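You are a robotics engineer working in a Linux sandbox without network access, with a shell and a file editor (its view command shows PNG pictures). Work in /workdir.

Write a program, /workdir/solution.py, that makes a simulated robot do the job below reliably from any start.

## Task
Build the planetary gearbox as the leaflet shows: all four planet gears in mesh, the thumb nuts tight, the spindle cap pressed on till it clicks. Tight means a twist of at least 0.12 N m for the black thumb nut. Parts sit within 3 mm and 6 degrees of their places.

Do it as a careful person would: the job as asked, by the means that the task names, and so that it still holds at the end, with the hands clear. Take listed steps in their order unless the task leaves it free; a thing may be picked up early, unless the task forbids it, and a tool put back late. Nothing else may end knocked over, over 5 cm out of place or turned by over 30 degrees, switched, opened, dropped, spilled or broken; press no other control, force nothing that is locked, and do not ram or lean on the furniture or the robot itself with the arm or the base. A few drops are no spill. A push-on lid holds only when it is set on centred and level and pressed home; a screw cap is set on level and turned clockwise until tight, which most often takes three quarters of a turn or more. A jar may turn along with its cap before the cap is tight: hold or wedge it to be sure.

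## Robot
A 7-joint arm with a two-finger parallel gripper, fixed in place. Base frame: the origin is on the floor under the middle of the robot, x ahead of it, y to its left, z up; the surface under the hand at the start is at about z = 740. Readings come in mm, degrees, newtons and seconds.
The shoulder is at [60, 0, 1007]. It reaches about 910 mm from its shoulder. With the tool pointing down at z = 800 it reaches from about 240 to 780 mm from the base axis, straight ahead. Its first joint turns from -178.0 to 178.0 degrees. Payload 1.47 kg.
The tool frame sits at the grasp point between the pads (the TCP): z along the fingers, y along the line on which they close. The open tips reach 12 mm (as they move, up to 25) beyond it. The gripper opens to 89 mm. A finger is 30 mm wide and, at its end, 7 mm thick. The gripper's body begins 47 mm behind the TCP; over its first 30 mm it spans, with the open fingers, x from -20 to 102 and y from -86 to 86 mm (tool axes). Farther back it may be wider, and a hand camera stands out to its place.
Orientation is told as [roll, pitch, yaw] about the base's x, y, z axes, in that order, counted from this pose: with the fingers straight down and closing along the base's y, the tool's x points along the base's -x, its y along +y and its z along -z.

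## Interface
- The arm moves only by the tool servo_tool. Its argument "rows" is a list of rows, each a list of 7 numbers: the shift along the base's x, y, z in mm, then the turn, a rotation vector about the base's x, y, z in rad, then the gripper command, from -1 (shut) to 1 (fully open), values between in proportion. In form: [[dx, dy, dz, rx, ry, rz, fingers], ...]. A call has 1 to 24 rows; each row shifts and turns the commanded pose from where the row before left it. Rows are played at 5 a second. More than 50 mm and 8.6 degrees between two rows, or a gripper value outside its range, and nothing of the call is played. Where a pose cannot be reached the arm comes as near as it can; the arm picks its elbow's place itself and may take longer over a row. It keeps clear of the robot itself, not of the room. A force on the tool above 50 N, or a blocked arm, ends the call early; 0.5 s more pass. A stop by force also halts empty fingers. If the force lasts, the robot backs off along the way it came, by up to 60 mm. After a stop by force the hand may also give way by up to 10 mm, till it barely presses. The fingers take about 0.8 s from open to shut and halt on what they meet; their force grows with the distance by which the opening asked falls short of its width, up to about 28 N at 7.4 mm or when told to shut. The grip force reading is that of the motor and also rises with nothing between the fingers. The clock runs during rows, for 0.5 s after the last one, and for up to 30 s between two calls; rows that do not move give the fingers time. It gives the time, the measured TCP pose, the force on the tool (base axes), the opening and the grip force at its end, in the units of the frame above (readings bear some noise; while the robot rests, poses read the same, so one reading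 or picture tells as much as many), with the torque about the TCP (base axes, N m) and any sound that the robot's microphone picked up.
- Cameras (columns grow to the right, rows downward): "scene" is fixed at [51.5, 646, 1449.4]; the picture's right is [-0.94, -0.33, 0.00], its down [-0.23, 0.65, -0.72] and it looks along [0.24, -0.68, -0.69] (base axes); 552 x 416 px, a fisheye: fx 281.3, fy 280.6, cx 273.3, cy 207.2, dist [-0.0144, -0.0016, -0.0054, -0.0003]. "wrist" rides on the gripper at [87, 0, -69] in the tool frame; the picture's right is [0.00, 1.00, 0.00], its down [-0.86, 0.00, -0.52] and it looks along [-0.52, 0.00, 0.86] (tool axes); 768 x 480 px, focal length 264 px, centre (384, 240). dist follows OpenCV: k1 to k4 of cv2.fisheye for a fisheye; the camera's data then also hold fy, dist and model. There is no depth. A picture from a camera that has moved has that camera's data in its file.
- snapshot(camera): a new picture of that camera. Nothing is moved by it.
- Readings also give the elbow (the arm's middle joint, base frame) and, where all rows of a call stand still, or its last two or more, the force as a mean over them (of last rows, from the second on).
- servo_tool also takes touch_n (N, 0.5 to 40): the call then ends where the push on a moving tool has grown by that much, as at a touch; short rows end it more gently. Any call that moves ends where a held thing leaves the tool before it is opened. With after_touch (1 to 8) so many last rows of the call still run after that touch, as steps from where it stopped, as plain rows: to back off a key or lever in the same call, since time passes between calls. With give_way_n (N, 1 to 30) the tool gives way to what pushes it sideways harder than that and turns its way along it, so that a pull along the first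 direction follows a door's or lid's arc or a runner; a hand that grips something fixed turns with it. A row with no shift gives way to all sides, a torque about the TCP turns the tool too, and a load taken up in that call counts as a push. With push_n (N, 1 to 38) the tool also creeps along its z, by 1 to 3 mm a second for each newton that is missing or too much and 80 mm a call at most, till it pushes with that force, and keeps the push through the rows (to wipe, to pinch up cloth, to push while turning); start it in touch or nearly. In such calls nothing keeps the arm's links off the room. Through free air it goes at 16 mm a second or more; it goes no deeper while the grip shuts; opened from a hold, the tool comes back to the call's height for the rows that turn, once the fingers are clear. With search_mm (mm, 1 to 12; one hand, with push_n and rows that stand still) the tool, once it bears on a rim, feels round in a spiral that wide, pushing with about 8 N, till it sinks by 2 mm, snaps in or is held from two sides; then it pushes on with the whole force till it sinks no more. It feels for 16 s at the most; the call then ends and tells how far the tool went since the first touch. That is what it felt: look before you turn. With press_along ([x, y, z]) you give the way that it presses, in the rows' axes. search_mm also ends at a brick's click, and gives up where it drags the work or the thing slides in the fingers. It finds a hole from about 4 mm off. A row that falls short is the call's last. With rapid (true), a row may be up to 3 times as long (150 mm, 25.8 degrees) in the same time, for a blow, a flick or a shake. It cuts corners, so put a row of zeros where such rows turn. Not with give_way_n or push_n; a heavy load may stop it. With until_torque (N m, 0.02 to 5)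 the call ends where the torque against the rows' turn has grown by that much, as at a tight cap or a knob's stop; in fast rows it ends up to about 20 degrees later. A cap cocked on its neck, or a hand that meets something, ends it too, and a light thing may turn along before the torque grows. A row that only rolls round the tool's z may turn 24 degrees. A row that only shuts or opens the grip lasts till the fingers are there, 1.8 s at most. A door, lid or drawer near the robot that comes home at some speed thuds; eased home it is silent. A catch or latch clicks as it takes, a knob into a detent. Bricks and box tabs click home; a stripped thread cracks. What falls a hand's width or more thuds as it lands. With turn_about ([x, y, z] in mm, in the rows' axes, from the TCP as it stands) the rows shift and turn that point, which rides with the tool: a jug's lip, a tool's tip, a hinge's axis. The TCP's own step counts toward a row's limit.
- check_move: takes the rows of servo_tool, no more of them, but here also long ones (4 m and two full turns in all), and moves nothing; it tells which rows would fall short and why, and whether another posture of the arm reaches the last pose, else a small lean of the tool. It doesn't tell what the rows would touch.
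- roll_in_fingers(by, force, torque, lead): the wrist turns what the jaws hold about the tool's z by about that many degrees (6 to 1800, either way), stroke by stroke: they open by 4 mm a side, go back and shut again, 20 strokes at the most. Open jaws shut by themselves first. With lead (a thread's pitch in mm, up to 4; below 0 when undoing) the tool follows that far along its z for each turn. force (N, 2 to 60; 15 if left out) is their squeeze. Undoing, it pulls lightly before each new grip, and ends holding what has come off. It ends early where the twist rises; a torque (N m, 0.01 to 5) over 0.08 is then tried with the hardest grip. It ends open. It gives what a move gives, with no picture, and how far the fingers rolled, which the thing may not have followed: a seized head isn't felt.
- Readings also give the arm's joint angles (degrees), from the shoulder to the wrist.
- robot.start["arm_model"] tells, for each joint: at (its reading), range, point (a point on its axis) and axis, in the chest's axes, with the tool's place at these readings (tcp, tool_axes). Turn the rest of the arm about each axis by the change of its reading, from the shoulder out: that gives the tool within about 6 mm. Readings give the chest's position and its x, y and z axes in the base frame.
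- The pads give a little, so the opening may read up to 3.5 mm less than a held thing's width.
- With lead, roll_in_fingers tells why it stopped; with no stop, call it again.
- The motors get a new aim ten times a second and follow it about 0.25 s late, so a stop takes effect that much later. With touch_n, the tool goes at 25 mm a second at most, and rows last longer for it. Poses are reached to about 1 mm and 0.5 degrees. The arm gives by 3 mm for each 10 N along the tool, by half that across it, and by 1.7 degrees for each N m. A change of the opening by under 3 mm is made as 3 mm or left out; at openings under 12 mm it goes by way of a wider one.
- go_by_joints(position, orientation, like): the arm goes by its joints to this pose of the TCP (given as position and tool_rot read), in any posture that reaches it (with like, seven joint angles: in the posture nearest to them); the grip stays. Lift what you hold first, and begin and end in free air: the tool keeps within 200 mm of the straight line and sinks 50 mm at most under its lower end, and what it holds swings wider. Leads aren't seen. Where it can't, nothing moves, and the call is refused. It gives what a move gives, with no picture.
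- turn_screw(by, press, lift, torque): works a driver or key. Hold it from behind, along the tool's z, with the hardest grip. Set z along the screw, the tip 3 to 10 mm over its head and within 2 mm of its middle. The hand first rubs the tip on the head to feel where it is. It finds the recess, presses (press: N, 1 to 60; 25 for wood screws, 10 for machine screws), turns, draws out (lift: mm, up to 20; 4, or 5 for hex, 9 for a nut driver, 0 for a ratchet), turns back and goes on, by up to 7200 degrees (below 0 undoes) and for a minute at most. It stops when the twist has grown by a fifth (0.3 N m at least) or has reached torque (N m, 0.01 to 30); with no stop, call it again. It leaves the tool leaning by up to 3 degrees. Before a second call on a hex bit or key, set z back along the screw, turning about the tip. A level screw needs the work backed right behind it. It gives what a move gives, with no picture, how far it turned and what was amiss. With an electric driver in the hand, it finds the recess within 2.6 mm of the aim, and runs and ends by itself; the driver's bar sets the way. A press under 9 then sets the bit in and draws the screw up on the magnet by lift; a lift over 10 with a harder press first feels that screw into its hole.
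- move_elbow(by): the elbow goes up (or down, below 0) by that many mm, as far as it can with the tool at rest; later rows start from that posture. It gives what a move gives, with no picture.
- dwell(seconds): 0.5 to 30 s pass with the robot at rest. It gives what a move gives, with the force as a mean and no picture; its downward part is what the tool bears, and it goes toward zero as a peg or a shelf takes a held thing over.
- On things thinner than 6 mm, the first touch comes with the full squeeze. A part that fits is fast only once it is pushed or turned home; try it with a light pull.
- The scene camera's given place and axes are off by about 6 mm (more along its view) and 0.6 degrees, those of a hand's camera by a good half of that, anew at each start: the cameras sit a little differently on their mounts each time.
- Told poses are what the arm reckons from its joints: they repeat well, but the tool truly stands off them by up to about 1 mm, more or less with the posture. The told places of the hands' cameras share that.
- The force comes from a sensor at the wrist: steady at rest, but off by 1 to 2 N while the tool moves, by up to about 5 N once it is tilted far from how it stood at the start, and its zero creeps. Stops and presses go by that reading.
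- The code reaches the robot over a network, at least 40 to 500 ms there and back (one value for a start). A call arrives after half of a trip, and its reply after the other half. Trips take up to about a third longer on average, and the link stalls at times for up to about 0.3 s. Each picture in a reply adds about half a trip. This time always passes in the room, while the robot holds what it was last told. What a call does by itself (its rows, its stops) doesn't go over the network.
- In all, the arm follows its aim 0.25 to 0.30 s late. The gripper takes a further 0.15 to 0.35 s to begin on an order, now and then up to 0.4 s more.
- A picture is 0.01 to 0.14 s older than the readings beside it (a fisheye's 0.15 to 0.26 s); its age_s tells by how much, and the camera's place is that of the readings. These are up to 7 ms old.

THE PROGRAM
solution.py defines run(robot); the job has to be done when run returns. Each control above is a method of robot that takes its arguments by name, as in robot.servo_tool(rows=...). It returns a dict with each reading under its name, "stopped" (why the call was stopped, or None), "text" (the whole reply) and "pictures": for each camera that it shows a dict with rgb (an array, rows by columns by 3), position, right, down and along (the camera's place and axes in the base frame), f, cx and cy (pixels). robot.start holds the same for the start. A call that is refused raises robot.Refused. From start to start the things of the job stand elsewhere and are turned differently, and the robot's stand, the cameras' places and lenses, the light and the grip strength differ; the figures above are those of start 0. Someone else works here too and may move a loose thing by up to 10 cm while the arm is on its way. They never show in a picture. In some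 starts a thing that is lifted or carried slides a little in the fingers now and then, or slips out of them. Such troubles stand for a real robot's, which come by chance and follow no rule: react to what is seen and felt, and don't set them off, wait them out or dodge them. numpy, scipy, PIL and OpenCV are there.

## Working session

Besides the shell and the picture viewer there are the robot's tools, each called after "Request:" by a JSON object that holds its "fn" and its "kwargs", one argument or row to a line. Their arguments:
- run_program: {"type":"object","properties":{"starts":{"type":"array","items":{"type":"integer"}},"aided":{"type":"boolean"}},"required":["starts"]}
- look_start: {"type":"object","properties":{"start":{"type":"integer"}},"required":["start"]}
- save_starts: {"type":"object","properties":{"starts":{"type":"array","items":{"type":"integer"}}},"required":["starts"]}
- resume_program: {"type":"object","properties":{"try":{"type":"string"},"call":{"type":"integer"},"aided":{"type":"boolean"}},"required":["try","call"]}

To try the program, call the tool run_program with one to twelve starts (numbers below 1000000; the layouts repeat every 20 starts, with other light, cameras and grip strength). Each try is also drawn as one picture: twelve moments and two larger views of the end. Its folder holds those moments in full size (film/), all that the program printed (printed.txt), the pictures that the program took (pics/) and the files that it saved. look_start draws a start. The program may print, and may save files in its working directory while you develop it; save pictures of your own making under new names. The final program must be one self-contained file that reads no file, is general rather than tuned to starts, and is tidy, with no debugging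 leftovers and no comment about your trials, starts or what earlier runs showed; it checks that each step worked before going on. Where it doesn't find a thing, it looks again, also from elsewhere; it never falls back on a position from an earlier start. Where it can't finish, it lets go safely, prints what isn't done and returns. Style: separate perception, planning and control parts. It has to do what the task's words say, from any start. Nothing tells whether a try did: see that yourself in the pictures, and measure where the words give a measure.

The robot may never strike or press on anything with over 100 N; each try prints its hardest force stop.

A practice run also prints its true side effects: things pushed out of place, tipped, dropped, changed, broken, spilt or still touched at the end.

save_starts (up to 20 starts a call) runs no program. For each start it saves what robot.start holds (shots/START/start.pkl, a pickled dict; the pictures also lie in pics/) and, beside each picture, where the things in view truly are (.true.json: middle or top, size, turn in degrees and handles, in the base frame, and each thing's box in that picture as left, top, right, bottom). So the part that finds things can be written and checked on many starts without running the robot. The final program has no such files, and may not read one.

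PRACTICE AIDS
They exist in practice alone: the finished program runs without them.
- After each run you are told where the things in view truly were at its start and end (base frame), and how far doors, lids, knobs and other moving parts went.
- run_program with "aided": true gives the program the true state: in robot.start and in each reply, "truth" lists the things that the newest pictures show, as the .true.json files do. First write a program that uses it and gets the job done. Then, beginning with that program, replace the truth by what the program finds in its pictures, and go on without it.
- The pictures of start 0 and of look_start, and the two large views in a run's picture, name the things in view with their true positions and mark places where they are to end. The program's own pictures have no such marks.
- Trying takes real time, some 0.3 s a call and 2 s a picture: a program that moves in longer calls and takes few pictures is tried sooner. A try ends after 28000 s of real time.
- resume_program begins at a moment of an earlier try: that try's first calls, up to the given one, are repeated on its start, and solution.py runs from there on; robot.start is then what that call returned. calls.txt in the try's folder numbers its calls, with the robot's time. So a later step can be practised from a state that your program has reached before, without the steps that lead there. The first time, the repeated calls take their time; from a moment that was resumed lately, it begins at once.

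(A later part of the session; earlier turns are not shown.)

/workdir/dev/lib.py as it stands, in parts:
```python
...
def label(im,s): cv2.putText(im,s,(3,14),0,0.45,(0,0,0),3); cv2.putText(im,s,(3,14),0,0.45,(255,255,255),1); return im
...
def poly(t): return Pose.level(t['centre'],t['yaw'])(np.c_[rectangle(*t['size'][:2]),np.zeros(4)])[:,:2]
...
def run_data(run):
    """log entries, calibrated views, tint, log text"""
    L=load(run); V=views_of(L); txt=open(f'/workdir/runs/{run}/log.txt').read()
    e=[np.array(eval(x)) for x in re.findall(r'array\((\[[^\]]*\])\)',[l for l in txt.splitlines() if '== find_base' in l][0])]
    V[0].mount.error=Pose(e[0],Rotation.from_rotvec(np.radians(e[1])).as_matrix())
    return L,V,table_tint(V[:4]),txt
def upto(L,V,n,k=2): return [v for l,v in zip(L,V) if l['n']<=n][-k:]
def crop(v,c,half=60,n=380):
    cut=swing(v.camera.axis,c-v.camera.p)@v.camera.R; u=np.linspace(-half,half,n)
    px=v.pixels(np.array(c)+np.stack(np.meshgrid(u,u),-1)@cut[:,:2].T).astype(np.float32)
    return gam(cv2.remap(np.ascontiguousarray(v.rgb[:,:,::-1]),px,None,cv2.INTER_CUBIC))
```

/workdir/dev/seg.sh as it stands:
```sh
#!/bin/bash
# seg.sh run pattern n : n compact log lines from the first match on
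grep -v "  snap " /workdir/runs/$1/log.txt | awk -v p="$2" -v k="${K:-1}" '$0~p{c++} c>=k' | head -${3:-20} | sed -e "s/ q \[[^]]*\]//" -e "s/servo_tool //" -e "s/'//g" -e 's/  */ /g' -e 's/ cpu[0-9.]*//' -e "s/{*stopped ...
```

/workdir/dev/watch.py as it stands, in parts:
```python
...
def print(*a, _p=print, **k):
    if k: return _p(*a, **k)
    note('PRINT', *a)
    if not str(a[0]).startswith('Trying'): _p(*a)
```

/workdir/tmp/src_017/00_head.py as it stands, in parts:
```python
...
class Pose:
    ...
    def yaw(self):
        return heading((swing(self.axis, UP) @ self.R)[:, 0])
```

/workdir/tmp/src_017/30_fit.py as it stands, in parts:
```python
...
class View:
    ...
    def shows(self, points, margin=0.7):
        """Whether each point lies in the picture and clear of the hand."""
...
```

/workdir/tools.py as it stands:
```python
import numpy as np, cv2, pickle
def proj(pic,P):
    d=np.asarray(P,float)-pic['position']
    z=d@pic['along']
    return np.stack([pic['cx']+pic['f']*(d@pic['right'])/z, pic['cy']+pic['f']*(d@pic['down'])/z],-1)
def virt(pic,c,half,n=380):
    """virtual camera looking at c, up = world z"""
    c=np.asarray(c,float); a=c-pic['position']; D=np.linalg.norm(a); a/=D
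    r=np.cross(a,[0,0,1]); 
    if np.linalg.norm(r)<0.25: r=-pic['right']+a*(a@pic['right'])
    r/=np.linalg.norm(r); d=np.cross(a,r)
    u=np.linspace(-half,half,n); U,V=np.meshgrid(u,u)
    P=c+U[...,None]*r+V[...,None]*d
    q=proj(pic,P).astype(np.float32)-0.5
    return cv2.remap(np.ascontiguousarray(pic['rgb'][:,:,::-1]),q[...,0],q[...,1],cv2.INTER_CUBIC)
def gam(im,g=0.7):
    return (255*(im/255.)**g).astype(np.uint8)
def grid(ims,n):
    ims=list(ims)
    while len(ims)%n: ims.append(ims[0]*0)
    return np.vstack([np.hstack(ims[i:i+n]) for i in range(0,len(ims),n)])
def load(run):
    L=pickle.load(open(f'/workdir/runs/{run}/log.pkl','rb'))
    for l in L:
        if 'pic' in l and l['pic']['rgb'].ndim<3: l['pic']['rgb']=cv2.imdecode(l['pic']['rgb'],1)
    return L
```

```bash
cd /workdir; grep -n "the hardest at 153" runs/023_start107/log.txt | head -1 | cut -c1-900; W=200 dev/seg.sh 023_start107 "#63[3-9].|#64[0-9]." 26
```

```text
944:[1112s #649]    servo_tool {'until_torque': 0.1, 'n': 24, 'd': [-0.2, -1.1, -1.7]} -> [435.5, -57.0, 831.2] [-1.2, -0.8, -67.9] F [-0.2, -0.6, -0.9] T [0.05, -0.03, 0.02] w 24.0 21.6 q [-105, 26, 96, 143, -38, 47, -92] {'heard': 'thud, thud, thud', 'stops so far': '1, the hardest at 153 N', 'stopped in row 5': 'the force on the tool passed its limit at 153 N (the readings are from after the stop); the commanded pose is now the measured one'} stopped in row 5: the force on the tool passed its limit at 153 N (the readings are from after the stop); the  
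[1088s #633] {n: 5,d: [43.1,34.9,-80.2]} -> [485.9,-324.2,849.2] [0.3,0.1,136.6] F [0.85,-0.37,-0.21] T [0.04,0.08,0.0] w 88.8 0.2 
[1089s #635] {n: 5,d: [-75.2,-80.0,0.5]} -> [410.4,-403.8,850.2] [-0.1,0.1,136.7] F [0.18,-0.44,-0.03] T [0.02,0.05,0.02] w 88.8 0.0 
[1089s #636] == inspect (nut,[ 466.33 -381. ]) -> <nut p[ 467.75 -381.78 746.15] yaw22.6 tilt0.0 s0.62>
[1089s #636] == find -> <nut p[ 467.75 -381.78 746.15] yaw22.6 tilt0.0 s0.62>
[1089s #636] == choose (nut) -> (<nut p[ 467.75 -381.78 746.15] yaw22.6 tilt0.0 s0.62>,<grip w24 c0.5 lean0 p[ 0. 0. 32.6]>,True)
[1094s #637] {n: 4,d: [57.3,21.9,-11.4]} -> [468.1,-382.1,839.2] [-0.3,-0.2,142.6] F [0.38,-0.17,0.09] T [0.01,0.02,0.02] w 33.6 0.1 
[1094s #638] == seen nut [ 0.6 -0.5 -0.1] [-0. 0. 0.9] s0.58
[1095s #639] {n: 3,d: [0.2,-0.0,-35.4]} -> [468.2,-382.1,803.9] [0.3,0.1,143.3] F [0.7,-0.2,0.2] T [0.02,0.08,0.0] w 33.6 0.1 
[1097s #640] {touch_n: 5,n: 6,d: [0.0,0.0,-25.0]} -> [467.9,-382.6,778.8] [0.3,0.1,143.3] F [0.3,-0.2,0.3] T [0.04,0.03,0.0] w 33.6 0.1 
[1098s #641] {n: 2,d: [0.0,0.0,0.0]} -> [467.8,-382.6,778.9] [0.3,0.1,143.3] F [0.29,-0.21,0.39] T [0.04,0.03,0.01] w 24.3 28.7 
[1099s #642] {n: 2,d: [0.0,0.0,12.3]} -> [468.3,-381.7,790.9] [0.3,0.1,143.3] F [0.5,-0.2,0.0] T [0.02,0.05,0.0] w 24.3 27.6 
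[1099s #643] == check_held -> True p[ 0.3 -0. 32.9] axis[0.1 0. ] yaw-60.0 s0.51
[1105s #644] {n: 24,d: [-31.7,281.8,60.9]} -> [436.1,-100.3,851.7] [-0.2,-0.1,-70.0] F [0.3,-0.2,-0.2] T [0.02,0.03,0.01] w 24.3 27.9 
[1107s #645] {n: 6,d: [0.9,44.6,-8.2]} -> [437.7,-55.8,843.8] [-0.2,0.3,-50.5] F [0.59,-0.18,-0.12] T [0.02,0.06,0.01] w 24.3 27.6 
[1107s #646] == check_held -> True p[ 0.3 -0. 32.9] axis[-0.1 0. ] yaw-60.0 s0.60
[1107s #646] == check_built -> True [(base,[405.3,-101.0],84.2,0.74),(carrier,[405.4,-100.7],6.7,0.57),(sun,[405.5,-100.3],-2.8,0.65)]
[1108s #647] {n: 3,d: [-0.3,-1.1,-4.1]} -> [437.1,-56.7,839.5] [-0.1,-0.4,-50.6] F [0.64,-0.22,0.05] T [0.05,0.07,0.01] w 24.3 28.2 
[1110s #648] {touch_n: 5,n: 9,d: [0.0,0.0,-14.0]} -> [437.3,-56.3,832.2] [-0.1,-0.3,-50.6] F [0.1,-0.1,0.4] T [0.04,0.04,0.02] w 24.3 27.8 TOUCH r6
[1110s #648] == lower -> 2.86
[1112s #649] {until_torque: 0.1,n: 24,d: [-0.2,-1.1,-1.7]} -> [435.5,-57.0,831.2] [-1.2,-0.8,-67.9] F [-0.2,-0.6,-0.9] T [0.05,-0.03,0.02] w 24.0 21.6 {heard: thud,thud,thud,stops so far: 1,the hardes
[1113s #650] {n: 2,d: [0.0,0.0,0.0]} -> [436.9,-56.7,831.0] [0.0,-0.7,-67.9] F [0.5,-0.24,0.17] T [0.04,0.05,0.01] w 33.6 0.3 {heard: thud,thud,thud,thud,stops so far: 1,the hardest at 153 N} 
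[1114s #651] {n: 2,d: [0.0,0.0,0.0]} -> [436.8,-56.3,830.9] [-0.5,-0.2,-43.3] F [0.9,-0.2,0.2] T [0.02,0.1,0.01] w 33.6 0.1 {stops so far: 1,the hardest at 153 N} 
[1115s #652] {n: 2,d: [1.7,0.1,3.7]} -> [437.8,-56.6,835.2] [1.0,0.3,-43.4] F [0.4,-0.1,0.1] T [0.01,0.05,0.02] w 33.6 0.1 {stops so far: 1,the hardest at 153 N} 
[1116s #653] {n: 2,d: [0.0,0.0,0.0]} -> [437.8,-56.6,835.2] [1.0,0.3,-43.4] F [0.4,-0.12,0.05] T [0.01,0.06,0.01] w 0.0 23.0 {stops so far: 1,the hardest at 153 N} 
[1118s #654] {n: 2,d: [0.0,0.0,0.0]} -> [437.8,-56.6,835.2] [1.0,0.3,-43.4] F [0.41,-0.12,0.04] T [0.01,0.06,0.01] w 32.7 0.0 {stops so far: 1,the hardest at 153 N} 
[1119s #655] {n: 4,d: [0.0,0.0,40.0]} -> [438.6,-56.4,874.9] [1.0,0.3,-43.4] F [0.3,-0.2,0.1] T [0.04,0.04,0.02] w 32.7 0.0 {stops so far: 1,the hardest at 153 N} 
```

```bash
cd /workdir; cat > tmp/t31.py <<'E'
exec(open('/workdir/dev/lib.py').read())
ims=[]; cases=[]
for s in (103,104,106,107,109,111,118):
    run=f'023_start{s}'; L,V,tint,txt=run_data(run); last=None
    for m in re.finditer(r'#(\d+)\] == inspect \(nut, \[([^\]]*)\]\) -> <nut p\[([^\]]*)\] yaw(\S+) tilt(\S+) s(\S+)>',txt):
        n,spot,p,tilt,sup=int(m[1]),np.array(m[2].split(),float),np.array(m[3].split(),float),float(m[5]),float(m[6])
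        if n<95: continue
        l=[l for l in L if l['n']<=n][-1]; T=[t for t in l['truth'] if 'nut' in t['name']]; t=min(T,key=lambda t:np.linalg.norm(np.array(t['centre'][:2])-p[:2]))
        key=(round(p[2]/2),round(tilt/10),round(t['centre'][2]),t.get('tilt'))
        if key==last: continue
        last=key; W=upto(L,V,n); bs=[poly(t) for l in L for t in l['truth'] if 'board' in t['name']]
        cases.append((s,n,spot,t,[(v.rgb,v.focal,v.centre,v.told.p,v.told.R,v.opening) for v in W],(V[0].mount.told.p,V[0].mount.told.R,V[0].mount.bias,V[0].mount.error.p,V[0].mount.error.R),tint,(p,tilt,sup),bs[:40]))
        print(s,n,p,tilt,sup,{k:v for k,v in t.items() if k in('centre','tilt','size')})
        if len(ims)<48: ims+= [label(crop(v,np.array(t['centre']),22,160),f'{s} z{p[2]:.0f} t{tilt:.0f}' if i==0 else f"{t['centre'][2]} {t.get('tilt')}") for i,v in enumerate(W)]
pickle.dump(cases,open('tmp/nuts.pk','wb'))
cv2.imwrite('tmp/a.png',grid(ims,8))
E
python tmp/t31.py
```

```text
103 97 [522.2  212.15 762.09] 89.2 0.71 {'centre': [515.0, 214.0, 761.0], 'size': [25.0, 25.0, 14.0], 'tilt': 90}
103 115 [309.78 566.43 746.06] 0.0 0.62 {'centre': [309.0, 566.0, 756.0], 'size': [25.0, 25.0, 14.0], 'tilt': 180}
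103 133 [165.58 574.73 762.35] 90.1 0.72 {'centre': [172.0, 578.0, 761.0], 'size': [25.0, 25.0, 14.0], 'tilt': 90}
104 331 [596.96 233.22 735.81] 1.0 0.7 {'centre': [596.0, 234.0, 747.0], 'size': [25.0, 25.0, 14.0], 'tilt': 180}
104 354 [303.93 447.85 747.85] 52.4 0.66 {'centre': [307.0, 454.0, 756.0], 'size': [25.0, 25.0, 14.0], 'tilt': 180}
104 505 [310.22 461.32 742.5 ] 0.0 0.63 {'centre': [310.0, 462.0, 756.0], 'size': [25.0, 25.0, 14.0], 'tilt': 180}
104 529 [573.23  67.86 743.5 ] 8.7 0.64 {'centre': [574.0, 70.0, 756.0], 'size': [25.0, 25.0, 14.0], 'tilt': 180}
104 552 [453.85 159.07 742.81] 65.2 0.47 {'centre': [528.0, 149.0, 747.0], 'size': [25.0, 25.0, 14.0], 'tilt': 0}
104 586 [465.5  154.85 761.93] 65.6 0.47 {'centre': [528.0, 149.0, 747.0], 'size': [25.0, 25.0, 14.0], 'tilt': 0}
104 604 [425.92 247.96 767.59] 57.9 0.5 {'centre': [438.0, 246.0, 803.0], 'size': [25.0, 25.0, 14.0], 'tilt': 0}
104 620 [528.9  148.6  739.79] 0.3 0.79 {'centre': [528.0, 149.0, 747.0], 'size': [25.0, 25.0, 14.0], 'tilt': 0}
106 97 [360.14 422.35 761.24] 90.4 0.75 {'centre': [362.0, 416.0, 761.0], 'size': [25.0, 25.0, 14.0], 'tilt': 90}
106 114 [351.88 402.94 746.74] 36.3 0.65 {'centre': [352.0, 408.0, 756.0], 'size': [25.0, 25.0, 14.0], 'tilt': 180}
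106 131 [353.74 406.3  742.43] 0.0 0.65 {'centre': [354.0, 407.0, 756.0], 'size': [25.0, 25.0, 14.0], 'tilt': 180}
106 433 [318.88 442.51 748.01] 51.5 0.67 {'centre': [323.0, 449.0, 756.0], 'size': [25.0, 25.0, 14.0], 'tilt': 180}
106 602 [322.39 455.26 743.89] 14.2 0.62 {'centre': [324.0, 456.0, 756.0], 'size': [25.0, 25.0, 14.0], 'tilt': 180}
106 619 [432.2  282.3  741.42] 17.2 0.77 {'centre': [430.0, 282.0, 749.0], 'size': [25.0, 25.0, 14.0], 'tilt': 17}
107 96 [484.98 126.67 761.51] 90.5 0.72 {'centre': [479.0, 131.0, 761.0], 'size': [25.0, 25.0, 14.0], 'tilt': 90}
107 113 [475.11 127.05 744.01] 0.5 0.66 {'centre': [476.0, 127.0, 756.0], 'size': [25.0, 25.0, 14.0], 'tilt': 180}
107 469 [ 455.64 -370.41  748.43] 51.6 0.62 {'centre': [461.0, -376.0, 756.0], 'size': [25.0, 25.0, 14.0], 'tilt': 180}
107 553 [ 412.23 -273.81  749.49] 0.1 0.75 {'centre': [412.0, -274.0, 756.0], 'size': [25.0, 25.0, 14.0], 'tilt': 0}
107 636 [ 467.75 -381.78  746.15] 0.0 0.62 {'centre': [468.0, -382.0, 756.0], 'size': [25.0, 25.0, 14.0], 'tilt': 180}
107 671 [ 536.96 -166.91  746.85] 46.1 0.69 {'centre': [536.0, -172.0, 750.0], 'size': [25.0, 25.0, 14.0], 'tilt': 46}
109 108 [  45.72 -492.23  760.58] 90.0 0.68 {'centre': [41.0, -486.0, 761.0], 'size': [25.0, 25.0, 14.0], 'tilt': 90}
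109 125 [  40.54 -481.78  742.73] 0.0 0.63 {'centre': [41.0, -482.0, 756.0], 'size': [25.0, 25.0, 14.0], 'tilt': 180}
109 332 [ 353.22 -298.51  744.06] 0.0 0.67 {'centre': [353.0, -298.0, 757.0], 'size': [25.0, 25.0, 14.0], 'tilt': 180}
109 356 [ 546.83 -162.8   742.43] 0.0 0.66 {'centre': [547.0, -163.0, 756.0], 'size': [25.0, 25.0, 14.0], 'tilt': 180}
109 506 [ 355.23 -297.6   744.24] 0.8 0.65 {'centre': [355.0, -297.0, 757.0], 'size': [25.0, 25.0, 14.0], 'tilt': 180}
109 530 [ 546.81 -164.22  742.62] 0.0 0.64 {'centre': [547.0, -164.0, 756.0], 'size': [25.0, 25.0, 14.0], 'tilt': 180}
109 721 [ 548.81 -163.67  762.88] 177.1 0.68 {'centre': [548.0, -164.0, 756.0], 'size': [25.0, 25.0, 14.0], 'tilt': 180}
109 744 [ 470.45 -228.75  742.59] 0.0 0.65 {'centre': [470.0, -229.0, 756.0], 'size': [25.0, 25.0, 14.0], 'tilt': 180}
111 98 [591.63 150.19 761.98] 91.2 0.68 {'centre': [590.0, 142.0, 761.0], 'size': [25.0, 25.0, 14.0], 'tilt': 90}
111 115 [581.28 143.77 743.79] 0.6 0.64 {'centre': [582.0, 143.0, 756.0], 'size': [25.0, 25.0, 14.0], 'tilt': 180}
111 348 [323.15 441.37 745.85] 33.3 0.65 {'centre': [324.0, 446.0, 756.0], 'size': [25.0, 25.0, 14.0], 'tilt': 180}
111 438 [319.63 438.92 742.93] 0.1 0.63 {'centre': [320.0, 438.0, 756.0], 'size': [25.0, 25.0, 14.0], 'tilt': 180}
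111 605 [551.09 330.92 793.94] 14.6 0.6 {'centre': [549.0, 331.0, 806.0], 'size': [25.0, 25.0, 14.0], 'tilt': 165}
111 713 [600.14 392.7  734.9 ] 0.9 0.68 {'centre': [601.0, 392.0, 747.0], 'size': [25.0, 25.0, 14.0], 'tilt': 180}
111 731 [323.74 447.51 742.82] 0.1 0.61 {'centre': [325.0, 447.0, 756.0], 'size': [25.0, 25.0, 14.0], 'tilt': 180}
111 850 [399.37 401.98 745.18] 32.7 0.64 {'centre': [401.0, 407.0, 756.0], 'size': [25.0, 25.0, 14.0], 'tilt': 180}
118 387 [507.85 311.65 784.25] 48.9 0.51 {'centre': [512.0, 313.0, 788.0], 'size': [25.0, 25.0, 14.0], 'tilt': 79}
118 508 [472.1  239.03 749.49] 0.1 0.79 {'centre': [472.0, 240.0, 757.0], 'size': [25.0, 25.0, 14.0], 'tilt': 0}
118 603 [446.75 270.08 783.66] 0.2 0.51 {'centre': [445.0, 272.0, 803.0], 'size': [25.0, 25.0, 14.0], 'tilt': 0}
118 685 [460.45 263.22 781.24] 62.1 0.56 {'centre': [445.0, 272.0, 803.0], 'size': [25.0, 25.0, 14.0], 'tilt': 0}
118 709 [443.39 267.99 776.45] 85.9 0.63 {'centre': [445.0, 272.0, 803.0], 'size': [25.0, 25.0, 14.0], 'tilt': 0}
118 736 [463.27 250.45 788.87] 105.2 0.53 {'centre': [445.0, 271.0, 803.0], 'size': [25.0, 25.0, 14.0], 'tilt': 0}
118 766 [458.92 263.61 781.97] 62.1 0.58 {'centre': [445.0, 271.0, 803.0], 'size': [25.0, 25.0, 14.0], 'tilt': 0}
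118 774 [542.27 236.81 742.67] 61.8 0.55 {'centre': [513.0, 312.0, 787.0], 'size': [25.0, 25.0, 14.0], 'tilt': 73}
118 818 [463.31 263.71 775.21] 97.7 0.57 {'centre': [445.0, 271.0, 803.0], 'size': [25.0, 25.0, 14.0], 'tilt': 0}
118 832 [461.69 265.58 779.31] 97.4 0.53 {'centre': [445.0, 271.0, 803.0], 'size': [25.0, 25.0, 14.0], 'tilt': 0}
118 848 [443.28 330.53 733.95] 0.0 0.7 {'centre': [498.0, 348.0, 803.0], 'size': [25.0, 25.0, 14.0], 'tilt': 0}
118 872 [453.58 247.08 780.29] 100.2 0.46 {'centre': [445.0, 271.0, 803.0], 'size': [25.0, 25.0, 14.0], 'tilt': 0}
118 894 [443.3  331.14 734.39] 0.0 0.7 {'centre': [498.0, 348.0, 803.0], 'size': [25.0, 25.0, 14.0], 'tilt': 0}
118 918 [462.66 265.4  776.63] 95.6 0.59 {'centre': [445.0, 271.0, 803.0], 'size': [25.0, 25.0, 14.0], 'tilt': 0}
118 934 [461.95 265.78 778.08] 95.5 0.58 {'centre': [445.0, 271.0, 803.0], 'size': [25.0, 25.0, 14.0], 'tilt': 0}
118 944 [443.54 333.7  734.22] 0.0 0.7 {'centre': [498.0, 348.0, 803.0], 'size': [25.0, 25.0, 14.0], 'tilt': 0}
```

View /workdir/tmp/a.png

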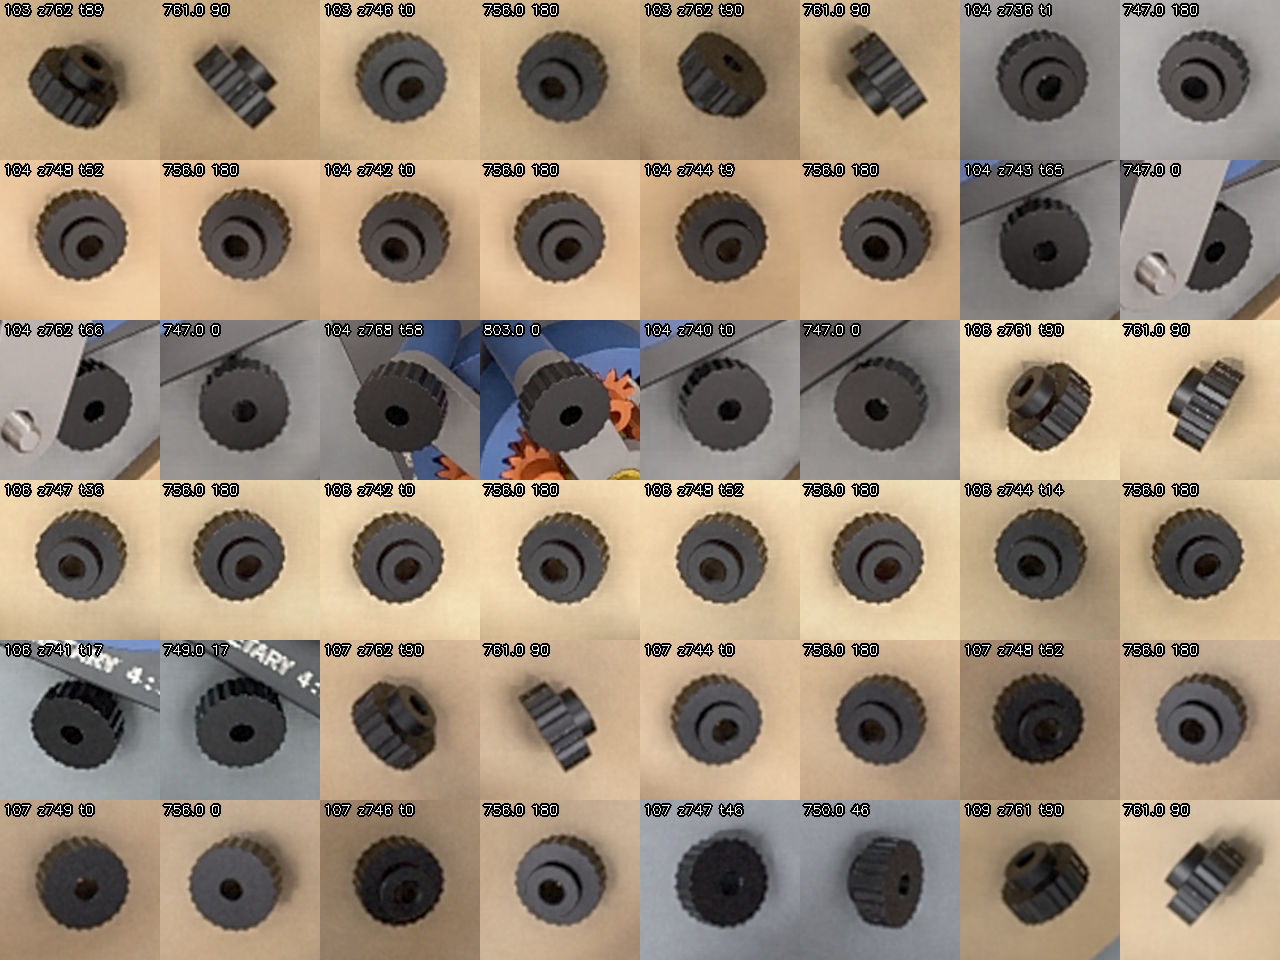

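```bash
cd /workdir; awk '/== choose .crank/{c=1} c' runs/023_start104/log.txt | grep "==\|!!" | cut -c1-230 | head -32; echo; grep -n "ring" runs/023_start116/log.txt | grep -v "bearing" | cut -c1-200 | head -8; cat > tmp/t32.py <<'E'
exec(open('/workdir/dev/lib.py').read())
ims=[]
for s,name,n0 in ((104,'gearbox crank',705),(106,'gearbox crank',720),(101,'ring gear',186),(103,'ring gear',171),(119,'planet carrier',117),(116,'ring gear',185)):
    L,V,tint,txt=run_data(f'023_start{s}'); k=0; last=None
    for l,v in zip(L,V):
        T=[t for t in l['truth'] if t['name']==name]
        if l['n']>n0 and T and (s!=104 or T[0]['centre']!=last) and v.shows(np.array([T[0]['centre']]))[0]:
            t=T[0]; last=t['centre']; ims.append(label(crop(v,np.array(t['centre']),95,240),f"{s} #{l['n']} z{t['centre'][2]:.0f} t{t.get('tilt')}")); k+=1
            if k==(5 if s==104 else 3): break
cv2.imwrite('tmp/a.png',grid(ims,5))
E
python tmp/t32.py
```

```text
[1224s #687] == choose (crank) -> (<crank p[671.91 179.19 749.2 ] yaw-77.2 tilt0.2 s0.77>, <grip w26 c0.0 lean0 p[ 0.   0.  26.2]>, True)  cpu0.6
[1227s #689] == seen crank [-0.2 -0.1  0. ] [-0.  -0.1  0.1] s0.73
[1233s #694] == check_held  -> True p[ 0.1  0.1 26.3] axis[ 0.5 -0.2] yaw-179.6 s0.69 cpu0.0
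[1239s #697] == DROP crank r59 z822
[1239s #697] !! SETBACK the crank was let go
[1247s #704] == inspect (crank, [548.54 223.69]) -> <crank p[550.43 223.96 750.25] yaw-83.8 tilt0.3 s0.75>  cpu2.0
[1247s #704] == find  -> <crank p[550.43 223.96 750.25] yaw-83.8 tilt0.3 s0.75>  cpu2.4
[1247s #704] == choose (crank) -> (<crank p[550.43 223.96 750.25] yaw-83.8 tilt0.3 s0.75>, <grip w15 c12.3 lean0 p[33.5  2.  36.1]>, True)  cpu2.4
[1254s #706] == seen crank [-0.3  0.3  0.1] [ 0.2  0.  -0.3] s0.65
[1261s #711] == check_held  -> False p[-27.1 -14.9  40. ] axis[-9.1  0.4] yaw29.3 s0.64 cpu0.0
[1264s #713] == check_held  -> True p[-27.  -14.8  40.1] axis[-9.2  0.3] yaw29.4 s0.61 cpu0.1
[1264s #713] == check_built  -> True [('base', [483.7, 217.0], -63.2, 0.78), ('carrier', [483.6, 216.7], 2.6, 0.57), ('sun', [483.2, 216.5], 1.5, 0.46)] cpu0.3
[1267s #715] == lower  -> 7.66  cpu0.0
[1270s #717] == lower  -> 0.84  cpu0.0
[1270s #718] == seen crank [ 0.2  0.3 -1.2] [-0.8 -0.8 -2.5] s0.35
[1274s #721] == check_built  -> True [('base', [483.9, 216.8], -63.2, 0.78), ('carrier', [483.7, 216.5], 2.6, 0.57), ('sun', [483.3, 216.3], 1.5, 0.46)] cpu0.1
[1274s #721] == seen crank [ 0.1 -0.1 -0.4] [-0.9  0.1 -0.6] s0.37
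[1279s #725] == inspect (crank, [483.88 216.78 813.  ]) -> None  cpu1.3
[1279s #725] == put_on   TRUTH base [484.0, 216.0, 778.0] y-63 t0 cpu2.0
[1279s #725] == choose (cap) -> (<cap p[377.78 398.65 758.34] yaw-4.3 tilt91.5 s0.76>, <grip w18 c2.0 lean90 p[-20.2  -0.1  16. ]>, False)  cpu2.4
[1285s #727] == seen cap [-0.1  0.  -0.1] [-0.  -0.2 -0.1] s0.74
[1291s #732] == check_held  -> True p[-15.9  -0.   20.2] axis[57.3 -0.3] yaw17.4 s0.67 cpu0.0
[1309s #742] == inspect (cap, [388.77 395.99]) -> <cap p[389.24 396.48 749.64] yaw-2.5 tilt0.5 s0.81>  cpu0.8
[1309s #742] == find  -> <cap p[389.24 396.48 749.64] yaw-2.5 tilt0.5 s0.81>  cpu0.9
[1309s #742] == choose (cap) -> (<cap p[389.24 396.48 749.64] yaw-2.5 tilt0.5 s0.81>, <grip w18 c0.0 lean0 p[ 0.   0.  29.2]>, True)  cpu0.9
[1312s #744] == seen cap [-0.2  0.1  0. ] [-0. -0. -0.] s0.74
[1318s #749] == check_held  -> True p[-0.3  0.  28.9] axis[-0.1 -0. ] yaw60.0 s0.65 cpu0.0
[1324s #752] == DROP cap r61 z819
[1324s #752] !! SETBACK the cap was let go
[1332s #759] == inspect (cap, [448.13 311.64]) -> <cap p[447.05 311.45 754.7 ] yaw-85.0 tilt179.2 s0.80>  cpu1.0
[1332s #759] == find  -> <cap p[447.05 311.45 754.7 ] yaw-85.0 tilt179.2 s0.80>  cpu1.1
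[1332s #759] == choose (cap) -> (<cap p[447.05 311.45 754.7 ] yaw-85.0 tilt179.2 s0.80>, <grip w18 c5.0 lean165 p[  3.8  -4.3 -14.4]>, False)  cpu1.4

78:[89s #50] >> find (ring)
83:[95s #54] == inspect (ring, [316.95 667.17]) -> None  cpu0.4
96:[112s #66] == inspect (ring, [383.7  736.06]) -> <ring p[383.29 736.54 739.47] yaw77.4 tilt0.1 s0.79>  cpu0.8
97:[112s #66] == find  -> <ring p[383.29 736.54 739.47] yaw77.4 tilt0.1 s0.79>  cpu1.9
288:[344s #189] !! SETBACK the hand cannot get at the ring
289:[344s #189] PRINT Trying again: the hand cannot get at the ring.
290:[344s #189] >> find (ring, [383.32 736.53 758.77])
297:[354s #195] == inspect (ring, [381.32 736.03]) -> <ring p[383.23 736.54 739.47] yaw77.3 tilt0.2 s0.79>  cpu1.1
```

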